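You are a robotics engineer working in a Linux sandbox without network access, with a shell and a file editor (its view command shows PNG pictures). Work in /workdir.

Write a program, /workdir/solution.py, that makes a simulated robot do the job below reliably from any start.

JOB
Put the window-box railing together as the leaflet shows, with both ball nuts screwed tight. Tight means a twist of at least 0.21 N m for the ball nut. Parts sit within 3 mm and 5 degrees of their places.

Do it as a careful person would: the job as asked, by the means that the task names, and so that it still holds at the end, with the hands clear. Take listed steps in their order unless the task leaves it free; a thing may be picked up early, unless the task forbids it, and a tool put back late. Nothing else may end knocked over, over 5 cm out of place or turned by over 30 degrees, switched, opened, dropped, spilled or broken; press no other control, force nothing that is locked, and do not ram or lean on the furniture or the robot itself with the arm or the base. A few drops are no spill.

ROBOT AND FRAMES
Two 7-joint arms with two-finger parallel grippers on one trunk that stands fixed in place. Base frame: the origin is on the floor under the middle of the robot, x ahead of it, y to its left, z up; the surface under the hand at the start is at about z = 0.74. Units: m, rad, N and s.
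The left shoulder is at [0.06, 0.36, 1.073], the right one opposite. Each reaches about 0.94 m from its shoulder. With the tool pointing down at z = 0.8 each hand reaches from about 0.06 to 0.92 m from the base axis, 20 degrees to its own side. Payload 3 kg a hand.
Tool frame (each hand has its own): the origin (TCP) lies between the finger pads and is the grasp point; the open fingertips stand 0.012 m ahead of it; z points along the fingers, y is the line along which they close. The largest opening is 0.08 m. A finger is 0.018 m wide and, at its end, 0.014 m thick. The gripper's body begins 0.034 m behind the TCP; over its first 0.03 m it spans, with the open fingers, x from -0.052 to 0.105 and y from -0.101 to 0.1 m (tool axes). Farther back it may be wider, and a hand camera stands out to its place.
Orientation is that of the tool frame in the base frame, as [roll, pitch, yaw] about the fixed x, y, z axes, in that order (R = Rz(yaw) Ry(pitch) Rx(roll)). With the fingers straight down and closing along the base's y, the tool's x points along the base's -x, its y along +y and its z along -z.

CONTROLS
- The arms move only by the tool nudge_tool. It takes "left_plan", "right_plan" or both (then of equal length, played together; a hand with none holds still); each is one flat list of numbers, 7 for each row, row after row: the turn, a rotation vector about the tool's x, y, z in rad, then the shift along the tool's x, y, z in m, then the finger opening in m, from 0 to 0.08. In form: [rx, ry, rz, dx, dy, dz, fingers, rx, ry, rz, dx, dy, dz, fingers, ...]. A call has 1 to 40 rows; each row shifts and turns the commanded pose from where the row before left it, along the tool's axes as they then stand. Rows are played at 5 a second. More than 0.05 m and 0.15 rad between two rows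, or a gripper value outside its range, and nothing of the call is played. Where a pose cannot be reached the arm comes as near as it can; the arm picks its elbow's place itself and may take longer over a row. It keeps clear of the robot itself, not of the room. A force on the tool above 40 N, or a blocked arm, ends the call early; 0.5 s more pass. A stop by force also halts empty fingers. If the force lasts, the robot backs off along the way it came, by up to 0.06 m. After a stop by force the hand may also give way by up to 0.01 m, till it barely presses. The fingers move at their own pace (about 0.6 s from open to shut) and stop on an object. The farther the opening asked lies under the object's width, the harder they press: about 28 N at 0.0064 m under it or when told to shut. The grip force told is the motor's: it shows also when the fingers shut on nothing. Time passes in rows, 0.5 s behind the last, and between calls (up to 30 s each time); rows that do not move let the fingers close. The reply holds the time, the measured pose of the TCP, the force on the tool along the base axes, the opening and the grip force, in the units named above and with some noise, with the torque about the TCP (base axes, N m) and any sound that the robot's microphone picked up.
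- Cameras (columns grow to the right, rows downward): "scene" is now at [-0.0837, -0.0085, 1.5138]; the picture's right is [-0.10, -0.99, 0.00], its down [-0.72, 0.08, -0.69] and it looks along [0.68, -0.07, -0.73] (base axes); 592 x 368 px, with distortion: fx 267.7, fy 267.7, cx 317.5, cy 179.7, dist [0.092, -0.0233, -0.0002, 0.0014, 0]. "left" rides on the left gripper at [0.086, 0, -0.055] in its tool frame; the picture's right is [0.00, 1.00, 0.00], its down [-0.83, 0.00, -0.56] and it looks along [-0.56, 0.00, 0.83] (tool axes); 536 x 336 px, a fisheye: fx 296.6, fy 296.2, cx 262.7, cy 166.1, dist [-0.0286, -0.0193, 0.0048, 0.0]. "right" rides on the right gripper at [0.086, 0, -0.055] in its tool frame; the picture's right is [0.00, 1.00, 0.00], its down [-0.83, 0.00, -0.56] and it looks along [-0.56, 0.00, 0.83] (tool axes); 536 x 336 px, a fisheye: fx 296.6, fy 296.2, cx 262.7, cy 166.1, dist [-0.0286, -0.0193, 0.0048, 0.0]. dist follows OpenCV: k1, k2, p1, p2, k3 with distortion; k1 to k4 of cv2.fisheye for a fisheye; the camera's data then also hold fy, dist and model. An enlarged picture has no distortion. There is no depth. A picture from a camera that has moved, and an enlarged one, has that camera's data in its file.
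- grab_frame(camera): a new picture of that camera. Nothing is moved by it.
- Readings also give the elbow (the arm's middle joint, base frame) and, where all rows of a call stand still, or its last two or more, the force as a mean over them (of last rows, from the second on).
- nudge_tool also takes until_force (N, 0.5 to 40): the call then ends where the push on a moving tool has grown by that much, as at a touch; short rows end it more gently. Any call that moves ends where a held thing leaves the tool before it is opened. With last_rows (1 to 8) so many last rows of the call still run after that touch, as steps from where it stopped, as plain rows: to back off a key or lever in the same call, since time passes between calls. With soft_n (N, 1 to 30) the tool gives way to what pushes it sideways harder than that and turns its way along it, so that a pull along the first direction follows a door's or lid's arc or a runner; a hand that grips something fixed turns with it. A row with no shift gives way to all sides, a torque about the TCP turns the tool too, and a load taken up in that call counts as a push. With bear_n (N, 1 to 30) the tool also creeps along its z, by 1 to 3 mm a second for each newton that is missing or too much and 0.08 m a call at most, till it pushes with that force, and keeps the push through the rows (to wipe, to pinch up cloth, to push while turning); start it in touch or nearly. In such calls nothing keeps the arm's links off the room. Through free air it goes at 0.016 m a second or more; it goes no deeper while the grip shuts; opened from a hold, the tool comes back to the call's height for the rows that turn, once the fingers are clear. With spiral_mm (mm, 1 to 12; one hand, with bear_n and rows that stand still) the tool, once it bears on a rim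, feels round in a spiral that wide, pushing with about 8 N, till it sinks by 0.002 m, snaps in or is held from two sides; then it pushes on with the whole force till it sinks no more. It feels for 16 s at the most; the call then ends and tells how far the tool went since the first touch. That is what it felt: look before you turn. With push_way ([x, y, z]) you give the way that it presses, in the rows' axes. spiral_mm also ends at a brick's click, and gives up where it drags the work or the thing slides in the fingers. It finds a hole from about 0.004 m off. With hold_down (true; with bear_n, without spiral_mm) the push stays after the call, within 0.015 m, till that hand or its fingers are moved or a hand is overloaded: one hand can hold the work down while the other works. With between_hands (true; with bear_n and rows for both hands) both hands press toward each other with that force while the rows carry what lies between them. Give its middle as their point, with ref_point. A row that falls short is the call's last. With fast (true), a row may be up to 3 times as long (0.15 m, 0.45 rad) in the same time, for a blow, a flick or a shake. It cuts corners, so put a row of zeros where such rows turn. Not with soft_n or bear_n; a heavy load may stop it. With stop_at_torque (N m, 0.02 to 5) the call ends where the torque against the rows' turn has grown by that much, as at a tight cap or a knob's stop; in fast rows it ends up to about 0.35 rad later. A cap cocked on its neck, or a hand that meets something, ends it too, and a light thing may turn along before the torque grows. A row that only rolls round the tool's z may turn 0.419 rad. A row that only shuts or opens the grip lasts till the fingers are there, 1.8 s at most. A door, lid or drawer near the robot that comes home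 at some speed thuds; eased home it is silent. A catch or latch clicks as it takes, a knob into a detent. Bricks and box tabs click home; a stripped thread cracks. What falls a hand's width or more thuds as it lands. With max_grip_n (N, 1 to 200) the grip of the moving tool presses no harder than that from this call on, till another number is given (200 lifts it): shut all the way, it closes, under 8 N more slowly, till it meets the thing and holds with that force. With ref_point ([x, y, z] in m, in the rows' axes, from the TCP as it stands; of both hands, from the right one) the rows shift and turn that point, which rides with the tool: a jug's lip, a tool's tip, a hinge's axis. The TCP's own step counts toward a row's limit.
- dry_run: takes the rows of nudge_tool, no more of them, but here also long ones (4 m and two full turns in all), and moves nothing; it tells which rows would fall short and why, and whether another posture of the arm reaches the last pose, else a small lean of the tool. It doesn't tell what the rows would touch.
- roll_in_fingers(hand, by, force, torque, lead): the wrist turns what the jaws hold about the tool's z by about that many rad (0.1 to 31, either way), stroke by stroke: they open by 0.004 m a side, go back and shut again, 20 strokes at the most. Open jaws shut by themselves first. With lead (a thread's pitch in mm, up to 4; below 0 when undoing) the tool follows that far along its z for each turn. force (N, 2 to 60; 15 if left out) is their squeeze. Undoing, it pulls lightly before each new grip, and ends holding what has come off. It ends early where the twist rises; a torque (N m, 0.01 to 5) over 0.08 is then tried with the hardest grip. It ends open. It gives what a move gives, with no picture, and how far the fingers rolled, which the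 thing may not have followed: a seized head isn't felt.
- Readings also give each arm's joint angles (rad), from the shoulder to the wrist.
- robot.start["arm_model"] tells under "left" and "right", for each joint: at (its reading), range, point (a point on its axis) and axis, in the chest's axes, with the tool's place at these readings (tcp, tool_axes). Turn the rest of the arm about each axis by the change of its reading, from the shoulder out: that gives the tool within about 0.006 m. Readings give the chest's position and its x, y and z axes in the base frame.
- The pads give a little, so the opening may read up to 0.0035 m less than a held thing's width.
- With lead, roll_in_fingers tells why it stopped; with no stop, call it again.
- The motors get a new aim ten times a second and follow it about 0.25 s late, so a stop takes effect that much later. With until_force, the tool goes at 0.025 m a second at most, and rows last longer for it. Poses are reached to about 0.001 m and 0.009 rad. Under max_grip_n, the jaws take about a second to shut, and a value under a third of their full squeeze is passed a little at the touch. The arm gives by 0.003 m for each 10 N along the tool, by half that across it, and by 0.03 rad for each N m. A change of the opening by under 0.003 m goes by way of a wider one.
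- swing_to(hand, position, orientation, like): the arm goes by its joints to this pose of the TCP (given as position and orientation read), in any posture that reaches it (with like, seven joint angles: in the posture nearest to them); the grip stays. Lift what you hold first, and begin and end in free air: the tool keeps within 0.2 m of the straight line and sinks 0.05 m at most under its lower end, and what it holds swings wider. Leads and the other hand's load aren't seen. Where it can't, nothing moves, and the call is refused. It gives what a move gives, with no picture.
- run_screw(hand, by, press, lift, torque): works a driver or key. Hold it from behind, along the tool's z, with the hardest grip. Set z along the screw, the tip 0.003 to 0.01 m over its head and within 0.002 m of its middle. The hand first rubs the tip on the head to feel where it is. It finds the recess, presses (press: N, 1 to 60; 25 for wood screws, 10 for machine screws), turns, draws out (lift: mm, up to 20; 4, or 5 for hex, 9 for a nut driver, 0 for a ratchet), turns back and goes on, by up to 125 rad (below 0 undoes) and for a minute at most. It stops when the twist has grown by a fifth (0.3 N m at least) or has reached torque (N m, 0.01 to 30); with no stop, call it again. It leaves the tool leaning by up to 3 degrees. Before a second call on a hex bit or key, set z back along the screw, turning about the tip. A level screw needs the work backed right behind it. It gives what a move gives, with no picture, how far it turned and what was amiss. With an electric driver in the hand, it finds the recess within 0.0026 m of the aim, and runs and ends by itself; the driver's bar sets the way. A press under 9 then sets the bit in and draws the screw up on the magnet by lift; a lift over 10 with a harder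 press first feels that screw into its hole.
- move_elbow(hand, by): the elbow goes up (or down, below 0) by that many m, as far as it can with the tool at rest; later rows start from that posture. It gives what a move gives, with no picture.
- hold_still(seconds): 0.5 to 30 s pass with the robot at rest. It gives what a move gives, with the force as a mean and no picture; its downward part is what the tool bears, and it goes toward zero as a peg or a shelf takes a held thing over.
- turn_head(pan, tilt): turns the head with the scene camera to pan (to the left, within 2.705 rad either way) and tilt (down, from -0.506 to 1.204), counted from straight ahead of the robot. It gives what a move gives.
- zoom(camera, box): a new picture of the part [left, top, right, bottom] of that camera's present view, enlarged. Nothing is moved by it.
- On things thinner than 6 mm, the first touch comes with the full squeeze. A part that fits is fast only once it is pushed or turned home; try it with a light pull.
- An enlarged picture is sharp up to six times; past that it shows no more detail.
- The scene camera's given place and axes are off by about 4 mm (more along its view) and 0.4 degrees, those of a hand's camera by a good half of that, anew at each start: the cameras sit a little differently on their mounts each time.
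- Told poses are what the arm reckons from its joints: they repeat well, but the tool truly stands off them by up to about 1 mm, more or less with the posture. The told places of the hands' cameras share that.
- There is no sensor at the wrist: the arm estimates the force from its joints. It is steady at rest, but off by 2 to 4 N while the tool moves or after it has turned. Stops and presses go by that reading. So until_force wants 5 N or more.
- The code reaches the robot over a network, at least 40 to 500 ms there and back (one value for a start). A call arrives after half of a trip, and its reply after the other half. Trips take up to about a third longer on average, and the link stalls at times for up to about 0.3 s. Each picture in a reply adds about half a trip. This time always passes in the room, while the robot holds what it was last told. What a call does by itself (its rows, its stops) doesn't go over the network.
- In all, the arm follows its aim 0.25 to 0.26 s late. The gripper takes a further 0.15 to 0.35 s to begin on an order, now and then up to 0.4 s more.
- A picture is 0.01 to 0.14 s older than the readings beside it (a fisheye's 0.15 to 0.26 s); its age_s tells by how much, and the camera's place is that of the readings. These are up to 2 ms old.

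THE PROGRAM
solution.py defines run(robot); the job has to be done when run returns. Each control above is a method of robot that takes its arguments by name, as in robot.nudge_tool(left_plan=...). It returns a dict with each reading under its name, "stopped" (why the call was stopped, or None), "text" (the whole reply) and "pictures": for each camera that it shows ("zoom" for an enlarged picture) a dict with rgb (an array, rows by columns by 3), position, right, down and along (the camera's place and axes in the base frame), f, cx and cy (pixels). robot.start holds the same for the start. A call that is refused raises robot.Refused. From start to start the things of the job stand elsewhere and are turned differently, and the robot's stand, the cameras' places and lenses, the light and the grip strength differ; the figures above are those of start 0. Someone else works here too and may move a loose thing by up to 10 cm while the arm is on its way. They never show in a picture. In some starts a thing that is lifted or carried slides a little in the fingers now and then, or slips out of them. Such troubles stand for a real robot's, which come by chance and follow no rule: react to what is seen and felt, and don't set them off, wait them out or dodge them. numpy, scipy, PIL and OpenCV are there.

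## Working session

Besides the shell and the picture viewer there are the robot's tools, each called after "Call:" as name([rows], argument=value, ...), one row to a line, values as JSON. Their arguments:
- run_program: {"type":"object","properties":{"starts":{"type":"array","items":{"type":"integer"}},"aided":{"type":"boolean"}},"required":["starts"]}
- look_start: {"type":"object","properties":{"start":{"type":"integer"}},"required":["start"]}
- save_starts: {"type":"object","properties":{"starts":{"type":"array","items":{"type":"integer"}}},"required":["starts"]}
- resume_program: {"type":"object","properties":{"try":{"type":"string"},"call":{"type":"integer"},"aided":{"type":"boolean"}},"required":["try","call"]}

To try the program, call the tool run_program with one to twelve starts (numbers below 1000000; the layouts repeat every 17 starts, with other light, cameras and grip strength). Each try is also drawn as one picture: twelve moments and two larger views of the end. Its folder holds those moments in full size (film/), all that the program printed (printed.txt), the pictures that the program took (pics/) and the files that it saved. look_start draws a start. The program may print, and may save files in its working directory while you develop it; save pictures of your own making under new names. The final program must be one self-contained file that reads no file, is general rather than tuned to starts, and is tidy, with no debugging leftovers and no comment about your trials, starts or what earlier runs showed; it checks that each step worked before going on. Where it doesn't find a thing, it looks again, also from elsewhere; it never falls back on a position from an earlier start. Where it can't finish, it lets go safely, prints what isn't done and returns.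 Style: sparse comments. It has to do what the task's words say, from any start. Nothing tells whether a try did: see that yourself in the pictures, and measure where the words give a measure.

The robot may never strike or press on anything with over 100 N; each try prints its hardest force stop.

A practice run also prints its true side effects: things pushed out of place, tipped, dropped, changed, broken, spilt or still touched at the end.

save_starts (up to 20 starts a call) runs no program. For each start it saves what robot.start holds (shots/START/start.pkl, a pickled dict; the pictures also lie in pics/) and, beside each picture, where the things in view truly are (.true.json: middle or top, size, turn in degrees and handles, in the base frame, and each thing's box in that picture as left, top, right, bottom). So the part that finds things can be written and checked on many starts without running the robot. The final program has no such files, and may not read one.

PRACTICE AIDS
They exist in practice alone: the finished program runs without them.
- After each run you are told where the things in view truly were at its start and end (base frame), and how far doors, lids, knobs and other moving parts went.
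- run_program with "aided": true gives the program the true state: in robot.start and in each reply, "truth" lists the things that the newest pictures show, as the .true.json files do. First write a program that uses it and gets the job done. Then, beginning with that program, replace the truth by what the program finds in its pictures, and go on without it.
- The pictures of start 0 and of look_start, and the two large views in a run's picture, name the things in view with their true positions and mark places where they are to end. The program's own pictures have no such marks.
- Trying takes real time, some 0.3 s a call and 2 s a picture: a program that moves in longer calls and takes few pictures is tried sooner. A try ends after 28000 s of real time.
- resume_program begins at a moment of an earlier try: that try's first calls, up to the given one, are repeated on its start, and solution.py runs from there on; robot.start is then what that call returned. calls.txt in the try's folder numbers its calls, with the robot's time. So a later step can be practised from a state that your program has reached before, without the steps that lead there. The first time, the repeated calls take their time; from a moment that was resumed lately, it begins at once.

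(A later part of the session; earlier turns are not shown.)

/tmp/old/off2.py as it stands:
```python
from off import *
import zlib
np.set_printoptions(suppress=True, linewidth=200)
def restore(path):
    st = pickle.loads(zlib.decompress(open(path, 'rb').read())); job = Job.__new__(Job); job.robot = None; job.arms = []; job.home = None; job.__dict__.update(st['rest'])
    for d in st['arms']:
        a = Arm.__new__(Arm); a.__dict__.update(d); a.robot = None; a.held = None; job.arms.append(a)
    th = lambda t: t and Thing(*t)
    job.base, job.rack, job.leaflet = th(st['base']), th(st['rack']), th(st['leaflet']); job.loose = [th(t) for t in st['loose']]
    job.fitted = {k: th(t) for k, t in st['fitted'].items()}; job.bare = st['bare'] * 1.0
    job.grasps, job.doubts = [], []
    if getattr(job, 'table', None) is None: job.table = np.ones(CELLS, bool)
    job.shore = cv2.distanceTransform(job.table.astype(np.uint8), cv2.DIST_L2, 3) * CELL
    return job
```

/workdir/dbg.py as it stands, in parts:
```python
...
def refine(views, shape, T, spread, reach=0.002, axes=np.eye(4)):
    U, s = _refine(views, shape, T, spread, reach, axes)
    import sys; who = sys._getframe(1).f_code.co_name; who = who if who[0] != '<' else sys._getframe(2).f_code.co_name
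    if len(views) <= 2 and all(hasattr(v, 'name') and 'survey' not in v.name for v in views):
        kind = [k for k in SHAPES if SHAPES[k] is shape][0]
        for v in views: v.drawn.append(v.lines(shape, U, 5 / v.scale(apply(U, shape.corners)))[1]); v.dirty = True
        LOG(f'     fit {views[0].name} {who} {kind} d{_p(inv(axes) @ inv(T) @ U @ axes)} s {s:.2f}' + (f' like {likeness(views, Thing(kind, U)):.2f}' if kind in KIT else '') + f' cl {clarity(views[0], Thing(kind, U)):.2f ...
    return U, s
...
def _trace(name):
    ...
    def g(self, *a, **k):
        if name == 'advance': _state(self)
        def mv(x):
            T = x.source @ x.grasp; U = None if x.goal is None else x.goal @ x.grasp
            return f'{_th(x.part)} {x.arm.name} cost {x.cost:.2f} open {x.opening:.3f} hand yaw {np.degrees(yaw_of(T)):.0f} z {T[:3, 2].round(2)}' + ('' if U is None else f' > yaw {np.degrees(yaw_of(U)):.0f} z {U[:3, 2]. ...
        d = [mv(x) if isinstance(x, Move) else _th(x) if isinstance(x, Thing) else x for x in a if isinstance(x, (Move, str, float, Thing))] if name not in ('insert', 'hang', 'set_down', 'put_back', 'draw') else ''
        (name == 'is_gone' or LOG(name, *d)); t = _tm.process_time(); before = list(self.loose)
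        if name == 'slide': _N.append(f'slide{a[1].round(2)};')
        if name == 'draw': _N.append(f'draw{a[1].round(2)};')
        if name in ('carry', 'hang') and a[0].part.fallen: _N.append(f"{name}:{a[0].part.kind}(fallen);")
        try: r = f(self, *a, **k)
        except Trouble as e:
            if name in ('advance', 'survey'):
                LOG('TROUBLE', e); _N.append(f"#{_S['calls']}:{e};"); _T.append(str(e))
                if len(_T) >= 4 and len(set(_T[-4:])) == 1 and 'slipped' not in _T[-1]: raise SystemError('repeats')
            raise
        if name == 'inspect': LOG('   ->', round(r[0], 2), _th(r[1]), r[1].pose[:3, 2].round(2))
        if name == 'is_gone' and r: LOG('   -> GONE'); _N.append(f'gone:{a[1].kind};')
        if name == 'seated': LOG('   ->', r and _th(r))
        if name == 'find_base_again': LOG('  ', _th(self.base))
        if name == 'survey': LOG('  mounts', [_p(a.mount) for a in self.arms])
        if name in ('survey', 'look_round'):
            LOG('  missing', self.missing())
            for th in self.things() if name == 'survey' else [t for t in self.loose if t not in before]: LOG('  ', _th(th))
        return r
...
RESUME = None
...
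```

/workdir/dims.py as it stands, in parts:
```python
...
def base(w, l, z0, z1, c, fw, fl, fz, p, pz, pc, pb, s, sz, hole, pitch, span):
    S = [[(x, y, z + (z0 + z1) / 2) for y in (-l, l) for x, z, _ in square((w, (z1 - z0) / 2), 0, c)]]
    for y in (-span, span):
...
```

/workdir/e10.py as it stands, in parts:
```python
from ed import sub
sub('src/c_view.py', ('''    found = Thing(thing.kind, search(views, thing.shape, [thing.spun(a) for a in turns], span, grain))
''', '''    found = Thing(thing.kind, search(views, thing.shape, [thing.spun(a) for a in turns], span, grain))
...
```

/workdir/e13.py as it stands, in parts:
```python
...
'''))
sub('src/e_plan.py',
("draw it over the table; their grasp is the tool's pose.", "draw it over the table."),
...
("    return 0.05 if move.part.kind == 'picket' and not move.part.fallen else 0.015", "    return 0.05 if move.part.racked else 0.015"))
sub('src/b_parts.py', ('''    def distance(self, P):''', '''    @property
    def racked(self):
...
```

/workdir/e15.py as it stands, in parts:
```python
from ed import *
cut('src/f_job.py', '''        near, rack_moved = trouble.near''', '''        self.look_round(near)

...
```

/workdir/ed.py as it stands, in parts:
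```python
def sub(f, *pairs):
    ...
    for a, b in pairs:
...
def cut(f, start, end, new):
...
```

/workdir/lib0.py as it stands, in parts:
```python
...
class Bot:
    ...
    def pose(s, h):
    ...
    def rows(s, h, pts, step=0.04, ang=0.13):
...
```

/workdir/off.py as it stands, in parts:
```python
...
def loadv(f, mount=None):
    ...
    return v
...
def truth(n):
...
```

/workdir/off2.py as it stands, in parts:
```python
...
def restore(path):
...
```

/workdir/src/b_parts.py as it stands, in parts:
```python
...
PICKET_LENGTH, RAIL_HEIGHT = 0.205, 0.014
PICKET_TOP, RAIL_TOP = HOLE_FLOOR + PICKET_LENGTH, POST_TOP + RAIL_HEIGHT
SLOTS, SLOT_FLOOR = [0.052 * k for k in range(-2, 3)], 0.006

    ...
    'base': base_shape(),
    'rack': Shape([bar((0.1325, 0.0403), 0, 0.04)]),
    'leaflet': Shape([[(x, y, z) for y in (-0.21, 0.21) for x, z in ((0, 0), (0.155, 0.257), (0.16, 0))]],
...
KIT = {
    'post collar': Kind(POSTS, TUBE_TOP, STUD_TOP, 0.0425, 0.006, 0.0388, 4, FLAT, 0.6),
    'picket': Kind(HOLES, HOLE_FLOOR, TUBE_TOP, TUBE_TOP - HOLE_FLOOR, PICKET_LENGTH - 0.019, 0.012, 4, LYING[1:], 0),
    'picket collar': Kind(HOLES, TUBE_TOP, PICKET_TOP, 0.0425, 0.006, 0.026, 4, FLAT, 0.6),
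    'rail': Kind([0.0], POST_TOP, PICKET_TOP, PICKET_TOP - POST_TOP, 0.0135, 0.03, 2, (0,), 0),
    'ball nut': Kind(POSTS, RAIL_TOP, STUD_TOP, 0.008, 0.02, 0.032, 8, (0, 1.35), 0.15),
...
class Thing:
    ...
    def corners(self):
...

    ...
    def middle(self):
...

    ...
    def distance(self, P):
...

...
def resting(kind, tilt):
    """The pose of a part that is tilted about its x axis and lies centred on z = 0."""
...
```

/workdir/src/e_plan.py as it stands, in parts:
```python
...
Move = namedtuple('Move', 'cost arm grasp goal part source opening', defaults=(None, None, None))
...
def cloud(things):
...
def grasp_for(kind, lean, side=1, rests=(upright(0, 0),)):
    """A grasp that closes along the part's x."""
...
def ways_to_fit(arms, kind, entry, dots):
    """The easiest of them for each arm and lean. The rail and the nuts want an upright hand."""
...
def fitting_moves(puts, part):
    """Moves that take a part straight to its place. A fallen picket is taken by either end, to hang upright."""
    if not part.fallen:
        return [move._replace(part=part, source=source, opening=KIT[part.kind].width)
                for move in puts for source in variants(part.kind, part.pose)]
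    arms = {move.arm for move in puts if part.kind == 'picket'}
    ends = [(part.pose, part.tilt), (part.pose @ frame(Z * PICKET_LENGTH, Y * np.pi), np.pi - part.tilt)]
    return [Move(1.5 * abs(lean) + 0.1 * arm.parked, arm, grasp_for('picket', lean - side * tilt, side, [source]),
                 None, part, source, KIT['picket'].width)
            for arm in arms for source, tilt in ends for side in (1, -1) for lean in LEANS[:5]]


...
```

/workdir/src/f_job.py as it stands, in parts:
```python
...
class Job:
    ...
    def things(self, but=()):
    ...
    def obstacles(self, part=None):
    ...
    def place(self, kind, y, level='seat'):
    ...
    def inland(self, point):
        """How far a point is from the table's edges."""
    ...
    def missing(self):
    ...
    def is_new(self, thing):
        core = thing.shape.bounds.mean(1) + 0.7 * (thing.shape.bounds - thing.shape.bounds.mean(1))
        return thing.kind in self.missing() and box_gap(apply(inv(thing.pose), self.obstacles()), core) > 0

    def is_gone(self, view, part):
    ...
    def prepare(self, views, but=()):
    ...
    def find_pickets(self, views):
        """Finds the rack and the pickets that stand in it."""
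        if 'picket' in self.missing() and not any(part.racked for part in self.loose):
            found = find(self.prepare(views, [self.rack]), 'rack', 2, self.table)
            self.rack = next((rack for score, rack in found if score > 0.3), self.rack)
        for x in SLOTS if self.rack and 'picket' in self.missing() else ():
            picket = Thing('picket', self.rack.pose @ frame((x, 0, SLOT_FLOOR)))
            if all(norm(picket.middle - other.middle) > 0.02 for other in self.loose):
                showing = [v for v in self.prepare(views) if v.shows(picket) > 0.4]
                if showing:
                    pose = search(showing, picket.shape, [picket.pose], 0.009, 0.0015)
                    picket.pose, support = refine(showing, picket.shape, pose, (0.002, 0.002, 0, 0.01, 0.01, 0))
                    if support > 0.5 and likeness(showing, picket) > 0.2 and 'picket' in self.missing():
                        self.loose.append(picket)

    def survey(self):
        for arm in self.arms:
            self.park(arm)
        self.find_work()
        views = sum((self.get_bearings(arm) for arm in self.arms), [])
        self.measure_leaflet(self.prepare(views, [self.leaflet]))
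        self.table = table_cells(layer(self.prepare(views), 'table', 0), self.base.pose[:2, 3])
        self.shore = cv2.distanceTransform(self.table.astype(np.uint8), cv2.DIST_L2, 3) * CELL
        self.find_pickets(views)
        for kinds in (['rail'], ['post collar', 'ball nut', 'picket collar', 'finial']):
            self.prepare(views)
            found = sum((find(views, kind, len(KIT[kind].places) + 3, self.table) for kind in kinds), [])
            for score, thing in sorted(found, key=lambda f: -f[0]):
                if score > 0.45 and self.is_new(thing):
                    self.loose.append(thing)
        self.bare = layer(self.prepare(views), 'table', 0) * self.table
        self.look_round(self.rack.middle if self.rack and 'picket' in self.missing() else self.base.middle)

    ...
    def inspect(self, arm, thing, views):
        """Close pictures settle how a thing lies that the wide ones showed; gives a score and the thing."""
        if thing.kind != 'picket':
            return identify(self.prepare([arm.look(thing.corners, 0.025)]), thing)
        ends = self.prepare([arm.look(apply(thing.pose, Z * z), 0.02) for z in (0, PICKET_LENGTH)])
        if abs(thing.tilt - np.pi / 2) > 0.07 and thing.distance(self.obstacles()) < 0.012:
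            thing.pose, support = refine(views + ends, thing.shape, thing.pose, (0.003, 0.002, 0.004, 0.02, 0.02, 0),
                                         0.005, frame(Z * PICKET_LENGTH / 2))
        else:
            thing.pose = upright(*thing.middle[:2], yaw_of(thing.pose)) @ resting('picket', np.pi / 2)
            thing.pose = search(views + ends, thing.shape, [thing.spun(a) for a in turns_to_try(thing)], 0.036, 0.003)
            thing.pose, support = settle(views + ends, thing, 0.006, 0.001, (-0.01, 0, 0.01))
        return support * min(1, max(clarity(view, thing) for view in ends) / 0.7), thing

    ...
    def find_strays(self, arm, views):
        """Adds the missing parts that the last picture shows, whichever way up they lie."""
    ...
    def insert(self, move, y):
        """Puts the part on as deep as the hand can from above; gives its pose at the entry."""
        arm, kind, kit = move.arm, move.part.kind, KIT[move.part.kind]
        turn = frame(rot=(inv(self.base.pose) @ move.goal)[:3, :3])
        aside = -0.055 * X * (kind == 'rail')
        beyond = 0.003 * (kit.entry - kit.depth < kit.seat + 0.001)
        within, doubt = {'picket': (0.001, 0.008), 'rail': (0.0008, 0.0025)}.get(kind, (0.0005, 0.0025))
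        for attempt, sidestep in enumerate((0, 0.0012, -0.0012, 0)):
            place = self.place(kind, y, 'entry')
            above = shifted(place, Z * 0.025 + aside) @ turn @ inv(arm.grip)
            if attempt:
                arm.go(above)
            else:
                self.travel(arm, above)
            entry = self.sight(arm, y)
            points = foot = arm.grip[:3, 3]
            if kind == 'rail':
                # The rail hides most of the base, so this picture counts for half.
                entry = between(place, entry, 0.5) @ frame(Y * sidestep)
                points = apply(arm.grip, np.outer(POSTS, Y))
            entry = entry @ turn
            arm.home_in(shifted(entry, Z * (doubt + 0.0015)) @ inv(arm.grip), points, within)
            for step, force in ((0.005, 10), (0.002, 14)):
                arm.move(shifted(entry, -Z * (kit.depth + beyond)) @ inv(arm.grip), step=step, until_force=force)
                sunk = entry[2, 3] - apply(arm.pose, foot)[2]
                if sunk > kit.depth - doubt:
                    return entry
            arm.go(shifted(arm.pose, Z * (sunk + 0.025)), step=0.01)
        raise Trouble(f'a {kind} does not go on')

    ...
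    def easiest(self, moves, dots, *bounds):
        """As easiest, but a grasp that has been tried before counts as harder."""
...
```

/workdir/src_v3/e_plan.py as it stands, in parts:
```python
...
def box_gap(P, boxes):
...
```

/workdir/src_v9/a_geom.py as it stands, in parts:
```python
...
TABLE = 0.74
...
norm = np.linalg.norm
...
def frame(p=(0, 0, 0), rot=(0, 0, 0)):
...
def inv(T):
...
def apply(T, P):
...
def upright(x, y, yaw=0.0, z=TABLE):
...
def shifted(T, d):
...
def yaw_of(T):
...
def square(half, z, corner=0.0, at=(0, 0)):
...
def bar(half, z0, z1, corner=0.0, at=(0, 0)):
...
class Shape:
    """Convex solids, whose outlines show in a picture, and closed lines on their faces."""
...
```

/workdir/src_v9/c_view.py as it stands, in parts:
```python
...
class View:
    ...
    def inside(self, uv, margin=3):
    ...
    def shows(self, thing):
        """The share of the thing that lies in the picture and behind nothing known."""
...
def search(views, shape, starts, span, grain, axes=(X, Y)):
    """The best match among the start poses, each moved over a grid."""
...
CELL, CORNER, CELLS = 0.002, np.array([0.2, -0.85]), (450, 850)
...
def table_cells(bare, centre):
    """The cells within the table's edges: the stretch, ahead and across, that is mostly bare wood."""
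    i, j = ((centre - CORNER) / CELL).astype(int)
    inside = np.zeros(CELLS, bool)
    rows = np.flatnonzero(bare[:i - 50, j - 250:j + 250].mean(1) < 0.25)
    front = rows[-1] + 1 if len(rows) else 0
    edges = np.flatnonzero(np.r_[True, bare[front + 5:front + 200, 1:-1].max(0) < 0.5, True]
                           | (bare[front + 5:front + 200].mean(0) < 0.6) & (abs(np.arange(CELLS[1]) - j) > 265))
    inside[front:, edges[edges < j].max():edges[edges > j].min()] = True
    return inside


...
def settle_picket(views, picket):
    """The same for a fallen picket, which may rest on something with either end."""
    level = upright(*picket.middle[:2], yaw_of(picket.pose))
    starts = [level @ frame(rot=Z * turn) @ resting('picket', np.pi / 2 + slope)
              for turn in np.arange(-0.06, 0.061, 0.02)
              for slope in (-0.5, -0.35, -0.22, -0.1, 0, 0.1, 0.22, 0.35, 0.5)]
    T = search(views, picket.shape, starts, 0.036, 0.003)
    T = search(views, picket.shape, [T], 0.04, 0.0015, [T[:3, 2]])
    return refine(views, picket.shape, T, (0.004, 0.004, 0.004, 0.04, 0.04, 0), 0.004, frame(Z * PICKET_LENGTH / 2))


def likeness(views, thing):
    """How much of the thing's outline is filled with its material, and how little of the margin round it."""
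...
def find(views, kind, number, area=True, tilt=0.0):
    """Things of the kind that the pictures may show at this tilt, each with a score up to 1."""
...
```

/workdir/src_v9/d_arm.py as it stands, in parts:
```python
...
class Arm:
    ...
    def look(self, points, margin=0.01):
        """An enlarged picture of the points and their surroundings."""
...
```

View /workdir/m.png

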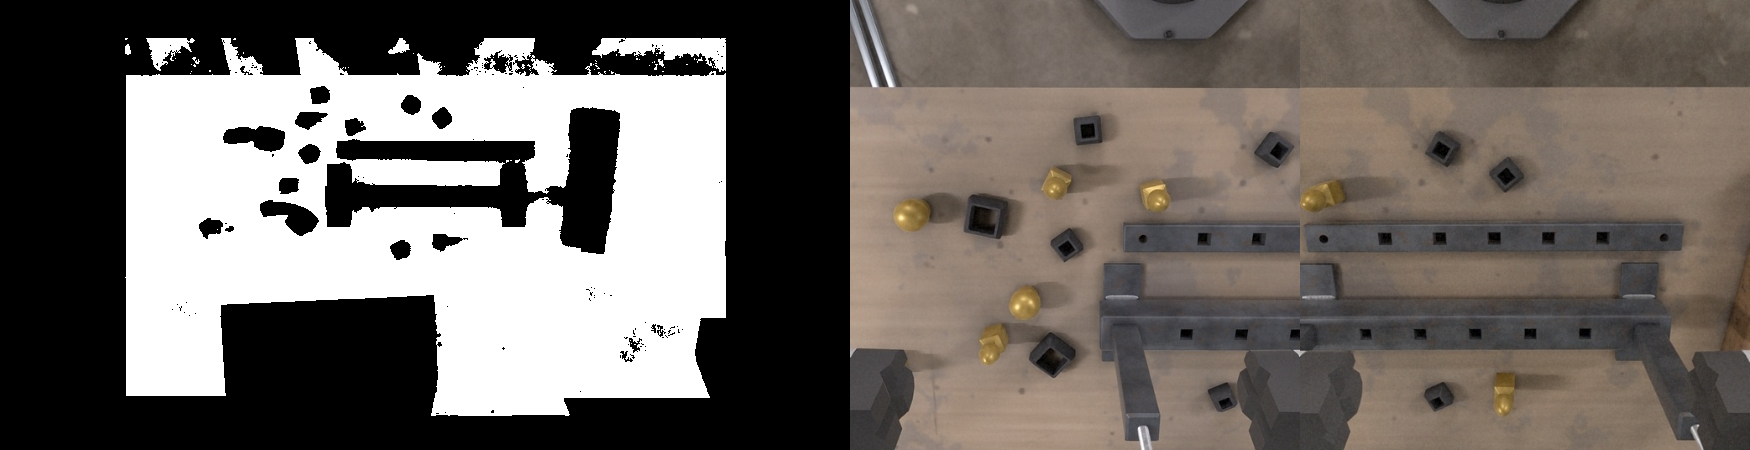

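```bash
cd /workdir && cat > e16.py <<'EOF'
from ed import *
sub('src/c_view.py',
('''    rows = np.flatnonzero(bare[:i - 50, j - 250:j + 250].mean(1) < 0.25)
    front = rows[-1] + 1 if len(rows) else 0
''', '''    rows = bare[:, max(0, j - 250):j + 250].mean(1)
    front, back = np.argmax(rows[:i - 50] > 0.6), i + 50 + np.argmax(np.r_[rows[i + 50:], 0] < 0.1)
'''),
("    inside[front:, edges", "    inside[front:back, edges"),
('''    """The same for a fallen picket, which may rest on something with either end."""
    level = upright(*picket.middle[:2], yaw_of(picket.pose))
    starts = [level @ frame(rot=Z * turn) @ resting('picket', np.pi / 2 + slope)
              for turn in np.arange(-0.06, 0.061, 0.02)
              for slope in (-0.5, -0.35, -0.22, -0.1, 0, 0.1, 0.22, 0.35, 0.5)]
''', '''    """The same for a fallen picket, which may rest on something with either end, or lie on the rack."""
    rests = [resting('picket', np.pi / 2 + slope) for slope in (0, -0.5, -0.35, -0.22, -0.1, 0.1, 0.22, 0.35, 0.5)]
    starts = [upright(*picket.middle[:2], yaw_of(picket.pose) + turn) @ rest
              for turn in turns_to_try(picket) for rest in rests + [shifted(rests[0], Z * RACK_TOP)]]
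'''))
sub('src/b_parts.py',
("SLOTS, SLOT_FLOOR = [0.052 * k for k in range(-2, 3)], 0.006", "SLOTS, SLOT_FLOOR, RACK_TOP = [0.052 * k for k in range(-2, 3)], 0.006, 0.04"),
("    'rack': Shape([bar((0.1325, 0.0403), 0, 0.04)]),", "    'rack': Shape([bar((0.1347, 0.0425), 0, RACK_TOP)], [square(0.0067, RACK_TOP, at=(x, 0)) for x in SLOTS]),"))
sub('src/f_job.py',
('''        return thing.kind in self.missing() and box_gap(apply(inv(thing.pose), self.obstacles()), core) > 0
''', '''        return (thing.kind in self.missing() and self.inland(thing.middle) > 0.005
                and box_gap(apply(inv(thing.pose), self.obstacles()), core) > 0)
'''),
('''            self.rack = next((rack for score, rack in found if score > 0.3), self.rack)
''', '''            self.rack = next((rack for score, rack in found if self.rack is None and score > 0.3
                              or score > 0.55 and max(view.shows(rack) for view in views) > 0.7), self.rack)
'''),
('''        ends = self.prepare([arm.look(apply(thing.pose, Z * z), 0.02) for z in (0, PICKET_LENGTH)])
''', '''        ends = self.prepare([arm.look(apply(thing.pose, Z * z), 0.02) for z in (0, PICKET_LENGTH)])
        on_rack = self.rack is not None and self.rack.distance((*thing.middle[:2], TABLE)) < 0.003
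'''),
('''            thing.pose = upright(*thing.middle[:2], yaw_of(thing.pose)) @ resting('picket', np.pi / 2)
''', '''            level = upright(*thing.middle[:2], yaw_of(thing.pose), TABLE + RACK_TOP * on_rack)
            thing.pose = level @ resting('picket', np.pi / 2)
'''),
('''        self.prepare(views)
        found = [f for kind, count in self.missing().items() for tilt in KIT[kind].rests
                 for f in find(views, kind, count + 2, self.table, tilt)]
        tried = []
''', '''        found, tried = [], []
        for kind, count in self.missing().items():
            self.prepare(views, [self.rack] if kind == 'picket' else [])
            found += [f for tilt in KIT[kind].rests for f in find(views, kind, count + 2, self.table, tilt)]
'''),
("{'picket': (0.001, 0.008),", "{'picket': (0.001, 0.016),"))
sub('src/e_plan.py',
('''    return [Move(1.5 * abs(lean) + 0.1 * arm.parked, arm, grasp_for('picket', lean - side * tilt, side, [source]),
                 None, part, source, KIT['picket'].width)
''', '''    floor = Z * (RACK_TOP + 0.002) * (part.corners[:, 2].min() > TABLE + RACK_TOP / 2)
    return [Move(1.5 * abs(lean) + 0.1 * arm.parked, arm,
                 grasp_for('picket', lean - side * tilt, side, [shifted(source, -floor)]),
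                 None, part, source, KIT['picket'].width)
'''))
EOF
python3 e16.py && python3 mk.py final && awk 'length > 120 {print FILENAME": "FNR": "length}' src/*.py; cat > t68.py <<'EOF'
from off2 import *
for d in sorted(glob.glob('runs/041_*') + glob.glob('runs/031_*') + glob.glob('runs/028_*')):
    job = restore(sorted(glob.glob(d + '/s*.state'))[0]); t = table_cells(job.bare, job.base.pose[:2, 3])
    print(d[-2:], (np.flatnonzero(t.any(1))[[0, -1]] * CELL + CORNER[0] - job.base.pose[0, 3]).round(3), (np.flatnonzero(t.any(0))[[0, -1]] * CELL + CORNER[1] - job.base.pose[1, 3]).round(3), end=' | ')
EOF
python3 t68.py; cat > t69.py <<'EOF'
from off2 import *
def th(t): return f'{np.round(t.middle, 4)} yaw {np.degrees(yaw_of(t.pose)):.1f} tilt {np.degrees(t.tilt):.0f}'
for d in sorted(glob.glob('runs/041_*') + glob.glob('runs/031_*')):
    fs = sorted(glob.glob(d + '/s*.state')); job = restore(fs[0]); old = job.rack; olds = [p for p in job.loose if p.kind == 'picket']
    mounts = {a.name: a.mount for a in job.arms}; vs = []
    for f in sorted(glob.glob(d + '/v0[01]*_survey_view.pkl')):
        v = loadv(f)
        if int(v.name[1:4]) < 20: v.pose = v.told @ mounts[v.z['hand']]; vs.append(v)
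    job.rack, job.loose = None, []
    found = find(job.prepare(vs), 'rack', 2, job.table); job.find_pickets(vs)
    mid = np.mean([p.middle for p in job.loose], axis=0)
    print(d, [round(float(s), 2) for s, _ in found], th(job.rack), len(job.loose), 'off pickets', ((mid - job.rack.middle)[:2] * 1000).round(1), 'old', ((mid - old.middle)[:2] * 1000).round(1), 'max change', round(max(min(norm(p.middle - o.middle) for o in olds) for p in job.loose) * 1000, 1))
EOF
echo; python3 t69.py
```

```text
34 [-0.239  0.407] [-0.602  0.598] | 35 [-0.239  0.409] [-0.602  0.598] | 36 [-0.238  0.438] [-0.602  0.598] | 37 [-0.238  0.44 ] [-0.602  0.6  ] | 39 [-0.24   0.408] [-0.602  0.598] | 41 [-0.24   0.438] [-0.603  0.599] | 44 [-0.24   0.436] [-0.603  0.599] | 47 [-0.238  0.438] [-0.602  0.598] | 48 [-0.241  0.427] [-0.602  0.598] | 49 [-0.241  0.407] [-0.601  0.599] | 38 [-0.238  0.438] [-0.602  0.598] | 40 [-0.239  0.439] [-0.602  0.6  ] | 42 [-0.238  0.44 ] [-0.602  0.6  ] | 43 [-0.239  0.439] [-0.602  0.598] | 45 [-0.238  0.424] [-0.603  0.599] | 46 [-0.239  0.407] [-0.602  0.6  ] | 50 [-0.238  0.438] [-0.602  0.598] | 51 [-0.24   0.408] [-0.601  0.599] | 52 [-0.241  0.407] [-0.604  0.598] | 53 [-0.24   0.438] [-0.602  0.598] | 64 [-0.24  0.44] [-0.602  0.6  ] | 65 [-0.24  0.44] [-0.601  0.599] | 66 [-0.24   0.408] [-0.602  0.6  ] | 67 [-0.239  0.437] [-0.603  0.599] | 68 [-0.24   0.408] [-0.6    0.598] | 69 [-0.24   0.408] [-0.601  0.599] | 70 [-0.24   0.438] [-0.602  0.6  ] | 71 [-0.239  0.439] [-0.603  0.599] | 72 [-0.24   0.438] [-0.602  0.598] | 73 [-0.241  0.407] [-0.601  0.599] | 
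runs/031_start38 [0.72, 0.7] [0.5891 0.4182 0.76  ] yaw 28.6 tilt 0 5 off pickets [ 1.  -0.8] old [2.5 0.1] max change 0.4
runs/031_start40 [0.66, 0.66] [0.6041 0.3409 0.76  ] yaw -11.7 tilt 0 5 off pickets [ 1.6 -1.9] old [0. 0.] max change 3.7
runs/031_start42 [0.71, 0.61] [0.719  0.2354 0.76  ] yaw 1.7 tilt 0 5 off pickets [-0.  -0.4] old [ 2.8 -2.4] max change 0.1
runs/031_start43 [0.61, 0.61] [0.6129 0.3245 0.76  ] yaw -8.5 tilt 0 3 off pickets [-17.1   1.9] old [-15.    0.6] max change 5.0
runs/031_start45 [0.78, 0.77] [0.5658 0.3452 0.76  ] yaw -14.7 tilt 0 5 off pickets [ 0.  -0.3] old [ 1.2 -2.9] max change 2.6
runs/031_start46 [0.8, 0.78] [0.7684 0.2605 0.76  ] yaw -19.9 tilt 0 5 off pickets [ 0.9 -1. ] old [2.9 0.6] max change 1.8
runs/031_start50 [0.74, 0.74] [0.567  0.4546 0.76  ] yaw 5.1 tilt 0 5 off pickets [0.2 0.1] old [-1.4 -2.1] max change 3.0
runs/031_start51 [0.61, 0.6] [0.7942 0.3511 0.76  ] yaw 0.6 tilt 0 5 off pickets [ 1.9 -0.5] old [2.4 1.3] max change 3.2
runs/031_start52 [0.64, 0.63] [0.6906 0.2813 0.76  ] yaw 17.9 tilt 0 5 off pickets [-0.2 -0.7] old [-1.9 -1. ] max change 0.2
runs/031_start53 [0.78, 0.67] [0.5682 0.2803 0.76  ] yaw -12.3 tilt 0 5 off pickets [ 0.2 -0.6] old [ 5.4 -3.8] max change 2.6
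runs/041_start64 [0.76, 0.74] [0.6705 0.2838 0.76  ] yaw 22.4 tilt 0 5 off pickets [-0.2  0.2] old [ 2.8 -0.1] max change 0.1
runs/041_start65 [0.71, 0.71] [0.5528 0.3295 0.76  ] yaw -6.6 tilt 0 4 off pickets [-13.1   1.3] old [-15.2  -0.3] max change 0.2
runs/041_start66 [0.73, 0.59] [0.6903 0.3096 0.76  ] yaw -1.1 tilt 0 5 off pickets [ 0.4 -0.5] old [-1.1 -2.4] max change 0.2
runs/041_start67 [0.68, 0.68] [0.5666 0.4556 0.76  ] yaw 5.1 tilt 0 5 off pickets [ 0.8 -0.6] old [2.7 1.6] max change 0.3
runs/041_start68 [0.78, 0.77] [0.7944 0.3523 0.76  ] yaw 0.5 tilt 0 5 off pickets [0. 0.] old [2.1 1.8] max change 4.5
runs/041_start69 [0.75, 0.74] [0.6897 0.2799 0.76  ] yaw 17.7 tilt 0 5 off pickets [ 0.4 -0.4] old [-0.7 -2.7] max change 0.3
runs/041_start70 [0.81, 0.69] [0.5679 0.2806 0.76  ] yaw -12.4 tilt 0 5 off pickets [ 0.1 -0.6] old [ 5.1 -3.8] max change 2.1
runs/041_start71 [0.71, 0.71] [0.5775 0.3561 0.76  ] yaw 13.7 tilt 0 5 off pickets [-0.2 -0.2] old [6.9 3.6] max change 0.4
runs/041_start72 [0.73, 0.71] [0.5912 0.4182 0.76  ] yaw 28.8 tilt 0 5 off pickets [ 1.  -1.8] old [ 2.9 -0.3] max change 1.7
runs/041_start73 [0.82, 0.82] [0.6096 0.3454 0.76  ] yaw -12.3 tilt 0 5 off pickets [ 1.2 -1.2] old [ 2.9 -3.7] max change 2.4
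```

```bash
cd /workdir && cat > t70.py <<'EOF'
from off2 import *
for d in sorted(glob.glob('runs/041_*') + glob.glob('runs/031_*')):
    fs = sorted(glob.glob(d + '/s*.state')); job = restore(fs[0])
    mounts = {a.name: a.mount for a in job.arms}; views = []
    for f in sorted(glob.glob(d + '/v0[01]*_survey_view.pkl')):
        v = loadv(f)
        if int(v.name[1:4]) < 20: v.pose = v.told @ mounts[v.z['hand']]; views.append(v)
    job.rack, job.loose = None, []
    job.rack = find(job.prepare(views), 'rack', 2, job.table)[0][1]
    tr = np.array([t['centre'] for t in truth(int(d[-2:])) if t['name'] == 'picket'])
    for span in (0.009, 0.003):
        out = []; job.loose = []
        for x in SLOTS:
            picket = Thing('picket', job.rack.pose @ frame((x, 0, SLOT_FLOOR)))
            showing = [v for v in job.prepare(views) if v.shows(picket) > 0.4]
            if not showing: out.append('  none  '); continue
            pose = search(showing, picket.shape, [picket.pose], span, 0.0015)
            picket.pose, support = refine(showing, picket.shape, pose, (0.002, 0.002, 0, 0.01, 0.01, 0))
            like = likeness(showing, picket); err = norm((tr - picket.middle)[:, :2], axis=1).min() * 1000 if len(tr) else -1
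            out.append(f'{len(showing)} s{support:.2f} l{like:.2f} e{err:.1f}')
            if support > 0.5 and like > 0.2: job.loose.append(picket)
        print(d[-2:], span, ' | '.join(out))
EOF
python3 t70.py
```

```text
38 0.009 1 s1.00 l0.71 e2.3 | 1 s1.00 l0.87 e1.4 | 2 s0.96 l0.63 e1.6 | 2 s1.00 l0.79 e1.3 | 2 s1.00 l0.74 e2.7
38 0.003 1 s1.00 l0.71 e2.3 | 1 s1.00 l0.87 e1.4 | 2 s0.96 l0.63 e1.6 | 2 s1.00 l0.79 e1.3 | 2 s1.00 l0.74 e2.7
40 0.009 1 s0.99 l0.57 e4.7 | 2 s0.92 l0.29 e0.7 | 2 s0.81 l0.29 e3.8 | 2 s0.82 l0.42 e4.2 | 1 s1.00 l0.82 e0.6
40 0.003 1 s0.99 l0.57 e4.7 | 2 s0.92 l0.29 e0.7 | 2 s0.81 l0.29 e3.8 | 2 s0.82 l0.42 e4.2 | 1 s1.00 l0.82 e0.6
42 0.009 2 s0.99 l0.68 e0.6 | 2 s0.95 l0.43 e0.8 | 1 s1.00 l0.55 e0.3 | 1 s0.85 l0.54 e0.4 | 1 s0.99 l0.85 e0.1
42 0.003 2 s0.99 l0.68 e0.6 | 2 s0.95 l0.43 e0.8 | 1 s1.00 l0.55 e0.3 | 1 s0.85 l0.54 e0.4 | 1 s0.99 l0.85 e0.1
43 0.009 1 s0.85 l0.51 e1.3 | 2 s0.81 l0.36 e1.8 | 2 s0.72 l0.17 e4.0 | 2 s0.58 l0.16 e5.3 | 1 s0.93 l0.76 e1.6
43 0.003 1 s0.85 l0.51 e1.3 | 2 s0.81 l0.36 e1.8 | 2 s0.72 l0.17 e4.0 | 2 s0.58 l0.16 e5.3 | 1 s0.93 l0.76 e1.6
45 0.009 1 s0.64 l0.55 e0.7 | 2 s0.72 l0.54 e3.0 | 2 s0.84 l0.47 e1.1 | 1 s0.95 l0.48 e1.2 | 1 s1.00 l0.80 e1.3
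45 0.003 1 s0.64 l0.55 e0.7 | 2 s0.72 l0.54 e3.0 | 2 s0.84 l0.47 e1.1 | 1 s0.95 l0.48 e1.2 | 1 s1.00 l0.80 e1.3
46 0.009 2 s0.95 l0.60 e0.9 | 1 s0.87 l0.54 e2.6 | 1 s0.85 l0.58 e3.9 | 1 s0.69 l0.83 e1.0 | 1 s0.98 l0.85 e2.2
46 0.003 2 s0.95 l0.60 e0.9 | 1 s0.87 l0.54 e2.6 | 1 s0.85 l0.58 e3.9 | 1 s0.69 l0.83 e1.0 | 1 s0.98 l0.85 e2.2
50 0.009 1 s0.94 l0.89 e1.0 | 2 s0.93 l0.51 e1.1 | 2 s0.99 l0.65 e0.9 | 2 s0.96 l0.34 e1.1 | 1 s0.99 l0.87 e0.5
50 0.003 1 s0.94 l0.89 e1.0 | 2 s0.93 l0.51 e1.1 | 2 s0.99 l0.65 e0.9 | 2 s0.96 l0.34 e1.1 | 1 s0.99 l0.87 e0.5
51 0.009 2 s0.98 l0.40 e0.9 | 2 s0.94 l0.32 e1.7 | 1 s0.99 l0.47 e1.7 | 1 s0.94 l0.57 e1.9 | 1 s0.98 l0.73 e5.0
51 0.003 2 s0.98 l0.40 e0.9 | 2 s0.94 l0.32 e1.7 | 1 s0.99 l0.47 e1.7 | 1 s0.94 l0.57 e1.9 | 1 s0.78 l0.73 e1.2
52 0.009 1 s0.98 l0.79 e1.5 | 2 s0.89 l0.54 e1.1 | 2 s0.91 l0.68 e1.9 | 2 s1.00 l0.51 e2.0 | 1 s0.92 l0.85 e1.8
52 0.003 1 s0.98 l0.79 e1.5 | 2 s0.89 l0.54 e1.1 | 2 s0.91 l0.68 e1.9 | 2 s1.00 l0.51 e2.0 | 1 s0.92 l0.85 e1.8
53 0.009 1 s0.99 l0.51 e1.2 | 2 s0.87 l0.39 e0.8 | 2 s0.70 l0.20 e1.3 | 1 s0.96 l0.43 e1.1 | 1 s0.98 l0.76 e0.6
53 0.003 1 s0.99 l0.51 e1.2 | 2 s0.87 l0.39 e0.8 | 2 s0.70 l0.20 e1.3 | 1 s0.96 l0.43 e1.1 | 1 s0.98 l0.76 e0.6
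64 0.009 2 s0.91 l0.42 e0.4 | 2 s0.98 l0.61 e0.2 | 1 s0.99 l0.51 e0.6 | 1 s0.99 l0.90 e0.3 | 1 s1.00 l0.84 e0.6
64 0.003 2 s0.91 l0.42 e0.4 | 2 s0.98 l0.61 e0.2 | 1 s0.99 l0.51 e0.6 | 1 s0.99 l0.90 e0.3 | 1 s1.00 l0.84 e0.6
65 0.009 1 s1.00 l0.76 e0.8 | 1 s1.00 l0.68 e1.2 | 2 s0.89 l0.51 e0.6 | 2 s0.76 l0.17 e0.6 | 1 s1.00 l0.92 e0.8
65 0.003 1 s1.00 l0.76 e0.8 | 1 s1.00 l0.68 e1.2 | 2 s0.89 l0.51 e0.6 | 2 s0.76 l0.17 e0.6 | 1 s1.00 l0.92 e0.8
66 0.009 1 s0.94 l0.88 e0.5 | 2 s0.93 l0.33 e1.1 | 2 s0.91 l0.49 e0.6 | 2 s0.94 l0.31 e1.5 | 1 s0.96 l0.78 e0.5
66 0.003 1 s0.94 l0.88 e0.5 | 2 s0.93 l0.33 e1.1 | 2 s0.91 l0.49 e0.6 | 2 s0.94 l0.31 e1.5 | 1 s0.96 l0.78 e0.5
67 0.009 1 s0.92 l0.73 e3.8 | 2 s0.97 l0.47 e1.4 | 2 s0.86 l0.62 e1.1 | 2 s0.93 l0.40 e1.6 | 1 s0.98 l0.84 e1.2
67 0.003 1 s0.92 l0.73 e3.8 | 2 s0.97 l0.47 e1.4 | 2 s0.86 l0.62 e1.1 | 2 s0.93 l0.40 e1.6 | 1 s0.98 l0.84 e1.2
68 0.009 2 s1.00 l0.65 e0.5 | 2 s0.98 l0.39 e0.4 | 1 s0.99 l0.54 e0.1 | 1 s0.80 l0.56 e0.6 | 1 s0.98 l0.81 e1.9
68 0.003 2 s1.00 l0.65 e0.5 | 2 s0.98 l0.39 e0.4 | 1 s0.99 l0.54 e0.1 | 1 s0.80 l0.56 e0.6 | 1 s0.98 l0.81 e1.9
69 0.009 1 s0.99 l0.68 e0.6 | 2 s0.93 l0.48 e0.3 | 2 s0.98 l0.64 e0.7 | 2 s0.96 l0.48 e1.6 | 1 s0.98 l0.81 e0.5
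69 0.003 1 s0.99 l0.68 e0.6 | 2 s0.93 l0.48 e0.3 | 2 s0.98 l0.64 e0.7 | 2 s0.96 l0.48 e1.6 | 1 s0.98 l0.81 e0.5
70 0.009 1 s0.91 l0.53 e1.0 | 2 s0.92 l0.40 e0.9 | 2 s0.67 l0.21 e0.5 | 1 s0.97 l0.44 e0.5 | 1 s0.99 l0.80 e0.2
70 0.003 1 s0.91 l0.53 e1.0 | 2 s0.92 l0.40 e0.9 | 2 s0.67 l0.21 e0.5 | 1 s0.97 l0.44 e0.5 | 1 s0.99 l0.80 e0.2
71 0.009 1 s0.77 l0.82 e0.7 | 2 s0.96 l0.66 e0.8 | 2 s0.79 l0.85 e1.2 | 2 s0.98 l0.54 e0.5 | 1 s0.95 l0.84 e0.7
71 0.003 1 s0.77 l0.82 e0.7 | 2 s0.96 l0.66 e0.8 | 2 s0.79 l0.85 e1.2 | 2 s0.98 l0.54 e0.5 | 1 s0.95 l0.84 e0.7
72 0.009 1 s1.00 l0.43 e5.2 | 1 s1.00 l0.75 e4.2 | 2 s0.95 l0.57 e0.3 | 2 s0.99 l0.71 e0.3 | 2 s1.00 l0.66 e1.0
72 0.003 1 s1.00 l0.43 e5.2 | 1 s1.00 l0.75 e4.2 | 2 s0.95 l0.57 e0.3 | 2 s0.99 l0.71 e0.3 | 2 s1.00 l0.66 e1.0
73 0.009 1 s0.93 l0.45 e2.3 | 1 s0.99 l0.47 e0.5 | 1 s0.85 l0.28 e2.1 | 2 s0.83 l0.26 e0.0 | 2 s0.97 l0.70 e1.4
73 0.003 1 s0.93 l0.45 e2.3 | 1 s0.99 l0.47 e0.5 | 1 s0.85 l0.28 e2.1 | 2 s0.83 l0.26 e0.0 | 2 s0.97 l0.70 e1.4
```

```bash
cd /workdir && cat > t71.py <<'EOF'
from off2 import *
for d in sorted(glob.glob('runs/041_*') + glob.glob('runs/031_*')):
    fs = sorted(glob.glob(d + '/s*.state')); job = restore(fs[0])
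    mounts = {a.name: a.mount for a in job.arms}; views = []
    for f in sorted(glob.glob(d + '/v0[01]*_survey_view.pkl')):
        v = loadv(f)
        if int(v.name[1:4]) < 20: v.pose = v.told @ mounts[v.z['hand']]; views.append(v)
    job.rack, job.loose = None, []
    job.rack = find(job.prepare(views), 'rack', 2, job.table)[0][1]
    tr = np.array([t['centre'] for t in truth(int(d[-2:])) if t['name'] == 'picket'])
    out = []
    for x in SLOTS:
        picket = Thing('picket', job.rack.pose @ frame((x, 0, SLOT_FLOOR)))
        showing = [v for v in job.prepare(views) if v.shows(picket) > 0.4]
        e0 = norm((tr - picket.middle)[:, :2], axis=1).min() * 1000
        picket.pose, support = refine(showing, picket.shape, picket.pose, (0.0005, 0.0005, 0, 0.004, 0.004, 0))
        like = likeness(showing, picket); err = norm((tr - picket.middle)[:, :2], axis=1).min() * 1000 if len(tr) else -1
        out.append(f'{len(showing)} s{support:.2f} l{like:.2f} e{e0:.1f}>{err:.1f}')
        if support > 0.5 and like > 0.2: job.loose.append(picket)
    print(d[-2:], ' | '.join(out))
EOF
python3 t71.py; grep -h -B1 "TROUBLE a picket is not where" runs/0{27,28,31,41}*/log.txt | grep fit; grep -h "aim aim picket" runs/0{28,31,41}*/log.txt | awk '{print $7}' | sort -n | uniq -c | head -20
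```

```text
38 1 s1.00 l0.70 e2.3>1.8 | 1 s1.00 l0.85 e2.6>1.9 | 2 s0.96 l0.63 e1.9>1.6 | 2 s1.00 l0.78 e2.3>1.4 | 2 s1.00 l0.74 e2.6>2.4
40 1 s1.00 l0.56 e0.3>1.0 | 2 s0.94 l0.30 e0.5>0.7 | 2 s0.82 l0.33 e0.1>0.4 | 1 s1.00 l0.49 e0.4>0.2 | 1 s1.00 l0.82 e0.2>0.2
42 2 s0.98 l0.68 e0.3>0.5 | 2 s0.94 l0.42 e0.2>0.7 | 1 s1.00 l0.55 e0.4>0.2 | 1 s0.84 l0.54 e0.1>0.4 | 1 s0.98 l0.85 e0.5>0.2
43 1 s0.70 l0.50 e1.0>1.2 | 2 s0.77 l0.36 e1.0>1.3 | 2 s0.90 l0.11 e1.2>1.5 | 2 s0.63 l0.04 e0.7>1.2 | 1 s0.93 l0.76 e1.6>1.7
45 1 s0.63 l0.54 e0.6>0.6 | 2 s0.57 l0.52 e1.5>1.5 | 2 s0.84 l0.46 e1.2>1.1 | 1 s0.97 l0.47 e1.0>1.0 | 1 s0.99 l0.79 e1.0>0.8
46 2 s0.96 l0.60 e0.7>0.8 | 1 s0.88 l0.52 e1.0>1.5 | 1 s0.84 l0.57 e0.7>1.3 | 1 s0.70 l0.83 e0.4>0.9 | 1 s0.91 l0.87 e1.2>1.5
50 1 s0.94 l0.91 e0.9>0.8 | 2 s0.98 l0.51 e1.3>1.2 | 2 s1.00 l0.65 e1.0>1.0 | 2 s0.97 l0.33 e1.4>1.3 | 1 s0.99 l0.87 e0.4>0.6
51 2 s0.99 l0.40 e1.3>1.0 | 2 s0.96 l0.31 e1.7>1.6 | 1 s1.00 l0.47 e1.2>1.0 | 1 s0.97 l0.58 e1.6>1.4 | 1 s0.77 l0.73 e1.1>1.2
52 1 s0.98 l0.80 e1.5>0.9 | 2 s0.85 l0.53 e1.7>1.1 | 2 s0.91 l0.68 e2.4>1.8 | 2 s1.00 l0.51 e2.5>1.9 | 1 s0.93 l0.85 e2.3>1.8
53 1 s0.99 l0.51 e0.8>0.7 | 2 s0.88 l0.40 e0.7>0.6 | 2 s0.86 l0.25 e0.3>0.4 | 1 s0.93 l0.42 e0.1>0.9 | 1 s0.99 l0.77 e0.2>0.4
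64 2 s0.91 l0.42 e0.4>0.3 | 2 s0.98 l0.61 e0.5>0.2 | 1 s0.99 l0.50 e0.6>0.4 | 1 s0.99 l0.90 e0.7>0.3 | 1 s1.00 l0.84 e0.9>0.4
65 1 s1.00 l0.76 e1.4>0.9 | 1 s1.00 l0.68 e1.4>1.2 | 2 s0.89 l0.51 e0.9>0.6 | 2 s0.77 l0.16 e0.7>0.6 | 1 s1.00 l0.90 e0.6>0.7
66 1 s0.92 l0.87 e0.9>0.9 | 2 s0.93 l0.33 e0.9>1.1 | 2 s0.90 l0.49 e0.9>0.7 | 2 s0.94 l0.32 e0.8>1.1 | 1 s0.97 l0.78 e0.8>0.8
67 1 s0.72 l0.90 e1.0>0.8 | 2 s0.92 l0.47 e1.2>1.5 | 2 s0.85 l0.62 e1.5>1.4 | 2 s0.93 l0.40 e1.6>1.5 | 1 s0.98 l0.84 e1.1>1.1
68 2 s1.00 l0.65 e0.7>0.5 | 2 s0.99 l0.38 e0.7>0.4 | 1 s0.99 l0.53 e0.7>0.7 | 1 s0.80 l0.56 e0.7>0.9 | 1 s0.76 l0.82 e0.7>0.5
69 1 s0.99 l0.68 e0.5>0.3 | 2 s0.93 l0.48 e0.2>0.3 | 2 s0.99 l0.64 e0.9>0.7 | 2 s0.96 l0.48 e0.7>1.2 | 1 s0.98 l0.81 e0.5>0.7
70 1 s0.90 l0.53 e0.3>0.3 | 2 s0.93 l0.40 e0.3>0.8 | 2 s0.86 l0.26 e0.6>0.6 | 1 s0.94 l0.43 e0.5>0.3 | 1 s0.99 l0.80 e0.6>0.7
71 1 s0.74 l0.82 e0.7>0.4 | 2 s0.96 l0.65 e1.3>0.8 | 2 s0.79 l0.85 e1.2>1.2 | 2 s0.97 l0.34 e1.1>0.8 | 1 s0.96 l0.85 e0.8>0.7
72 1 s1.00 l0.42 e0.1>0.3 | 1 s1.00 l0.73 e0.5>0.6 | 2 s0.96 l0.57 e0.2>0.3 | 2 s0.99 l0.71 e0.3>0.3 | 2 s1.00 l0.66 e0.7>0.9
73 1 s0.93 l0.46 e0.6>1.4 | 1 s0.99 l0.47 e0.5>0.3 | 1 s0.85 l0.45 e1.4>1.3 | 2 s0.91 l0.49 e1.3>1.1 | 1 s0.94 l0.61 e1.2>1.0
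     fit v050_aim aim picket d[0.2, 1.2, 0.0, 3.6, 4.5, -2.1] s 0.40 like 0.00 cl 0.15
     fit v052_aim aim picket d[-0.3, 0.6, -0.0, 2.1, -4.9, 1.3] s 0.42 like 0.60 cl 0.40
     fit v061_aim aim picket d[0.0, 0.2, -0.0, -4.5, 1.5, -0.4] s 0.26 like -0.02 cl 0.09
     fit v063_aim aim picket d[-0.8, 0.1, 0.0, -2.0, -1.2, 0.4] s 0.26 like -0.20 cl -0.07
     fit v056_aim aim picket d[-3.4, 1.0, -0.0, -5.5, 5.6, 5.6] s 0.33 like 0.53 cl 0.44
     fit v044_aim aim picket d[0.0, 0.1, -0.0, 4.6, 0.2, 0.0] s 0.09 like 0.06 cl -0.04
     fit v042_aim aim picket d[-0.0, 3.0, -0.0, 5.1, -7.0, -11.8] s 0.35 like 0.60 cl 0.29
     fit v046_aim aim picket d[0.0, -0.2, -0.0, -0.4, 4.9, 4.3] s 0.43 like -0.01 cl 0.04
     fit v049_aim aim picket d[-0.6, 0.4, -0.0, -7.7, 0.3, 1.0] s 0.43 like 0.46 cl 0.35
     fit v042_aim aim picket d[-0.3, -0.7, -0.0, 2.9, -7.0, 5.0] s 0.18 like 0.49 cl 0.05
     fit v051_aim aim picket d[0.6, -0.0, -0.1, 0.0, -8.2, -0.0] s 0.34 like -0.03 cl 0.04
     fit v038_aim aim picket d[-0.0, -0.3, -0.0, -1.5, -4.0, 0.4] s 0.26 like 0.50 cl 0.05
      1 -0.1,
     96 -0.0,
     62 0.0,
```

```bash
cd /workdir && cat > e17.py <<'EOF'
from ed import *
cut('src/f_job.py', '''                showing = [v for v in self.prepare(views) if v.shows(picket) > 0.4]
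''', '''    def survey(self):''', '''                showing, slot = [v for v in self.prepare(views) if v.shows(picket) > 0.4], picket.pose
                for lean, reach in ((0.004, 0.002), (0.02, 0.006)) if showing and 'picket' in self.missing() else ():
                    picket.pose, support = refine(showing, picket.shape, slot, (5e-4, 5e-4, 0, lean, lean, 0), reach)
                    if support > 0.5 and likeness(showing, picket) > 0.2:
                        self.loose.append(picket)
                        break

''')
sub('dbg.py', ("if len(_T) >= 4 and len(set(_T[-4:])) == 1 and 'slipped' not in _T[-1]: raise SystemError('repeats')",
 "if len(_T) >= 4 and len(set(_T[-4:])) == 1 and 'slipped' not in _T[-1] or sum(t.startswith('no ') or 'be found' in t for t in _T) > (2 if RESUME else 4): raise SystemError('repeats')"))
EOF
python3 e17.py; ls runs/043_start70/*.state; cat > t72.py <<'EOF'
from off2 import *
def th(t): return f'{np.round(t.middle, 4)} yaw {np.degrees(yaw_of(t.pose)):.1f} tilt {np.degrees(t.tilt):.0f}'
job = restore('runs/043_start70/s0405.state'); job.loose = [p for p in job.loose if p.kind != 'picket']
job.table = table_cells(job.bare, job.base.pose[:2, 3]); job.shore = cv2.distanceTransform(job.table.astype(np.uint8), cv2.DIST_L2, 3) * CELL
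class A:
    def look(s, p, m): return views[-1]
views = []
for n in range(74, 80):
    views = views[-2:] + [loadv(glob.glob(f'runs/043_start70/v{n:03d}_*.pkl')[0])]; t0 = time.time()
    job.find_strays(A(), views)
    print(n, th(job.rack), [th(p) for p in job.loose if p.kind == 'picket'], round(time.time() - t0))
    for part in [p for p in job.loose if p.kind == 'picket']:
        puts = ways_to_fit(job.arms, 'picket', job.place('picket', 0.112, 'entry'), cloud(job.things([part])))
        print('    ', [(m.arm.name, round(m.cost, 2), (m.source @ m.grasp)[:3, 3].round(4)) for m in easiest(fitting_moves(puts, part), job.obstacles(part))[:1]])
    job.loose = [p for p in job.loose if p.kind != 'picket']
EOF
python3 t72.py
```

```text
runs/043_start70/s0247.state
runs/043_start70/s0261.state
runs/043_start70/s0274.state
runs/043_start70/s0291.state
runs/043_start70/s0306.state
runs/043_start70/s0405.state
runs/043_start70/s0484.state
runs/043_start70/s0565.state
runs/043_start70/s0592.state
runs/043_start70/s0606.state
runs/043_start70/s0686.state
runs/043_start70/s0755.state
runs/043_start70/s0834.state
runs/043_start70/s0917.state
runs/043_start70/s0942.state
runs/043_start70/s0954.state
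74 [0.5677 0.2805 0.76  ] yaw -12.3 tilt 0 ['[0.5699 0.2805 0.786 ] yaw -81.4 tilt 90'] 5
     [('left', np.float64(0.43), array([0.6525, 0.2929, 0.796 ]))]
75 [0.5678 0.2805 0.76  ] yaw -12.3 tilt 0 ['[0.5688 0.2802 0.786 ] yaw -81.4 tilt 90'] 7
     [('left', np.float64(0.43), array([0.6514, 0.2927, 0.796 ]))]
76 [0.5678 0.2806 0.76  ] yaw -12.3 tilt 0 [] 8
77 [0.5676 0.2805 0.76  ] yaw -12.3 tilt 0 ['[0.5688 0.28   0.786 ] yaw -81.5 tilt 90'] 8
     [('left', np.float64(0.43), array([0.6514, 0.2924, 0.796 ]))]
78 [0.5675 0.2804 0.76  ] yaw -12.3 tilt 0 ['[0.5688 0.2802 0.786 ] yaw -81.5 tilt 90'] 8
     [('left', np.float64(0.43), array([0.6514, 0.2926, 0.796 ]))]
79 [0.5674 0.2805 0.76  ] yaw -12.4 tilt 0 ['[0.5687 0.2802 0.786 ] yaw -81.4 tilt 90'] 8
     [('left', np.float64(0.43), array([0.6512, 0.2927, 0.796 ]))]
```

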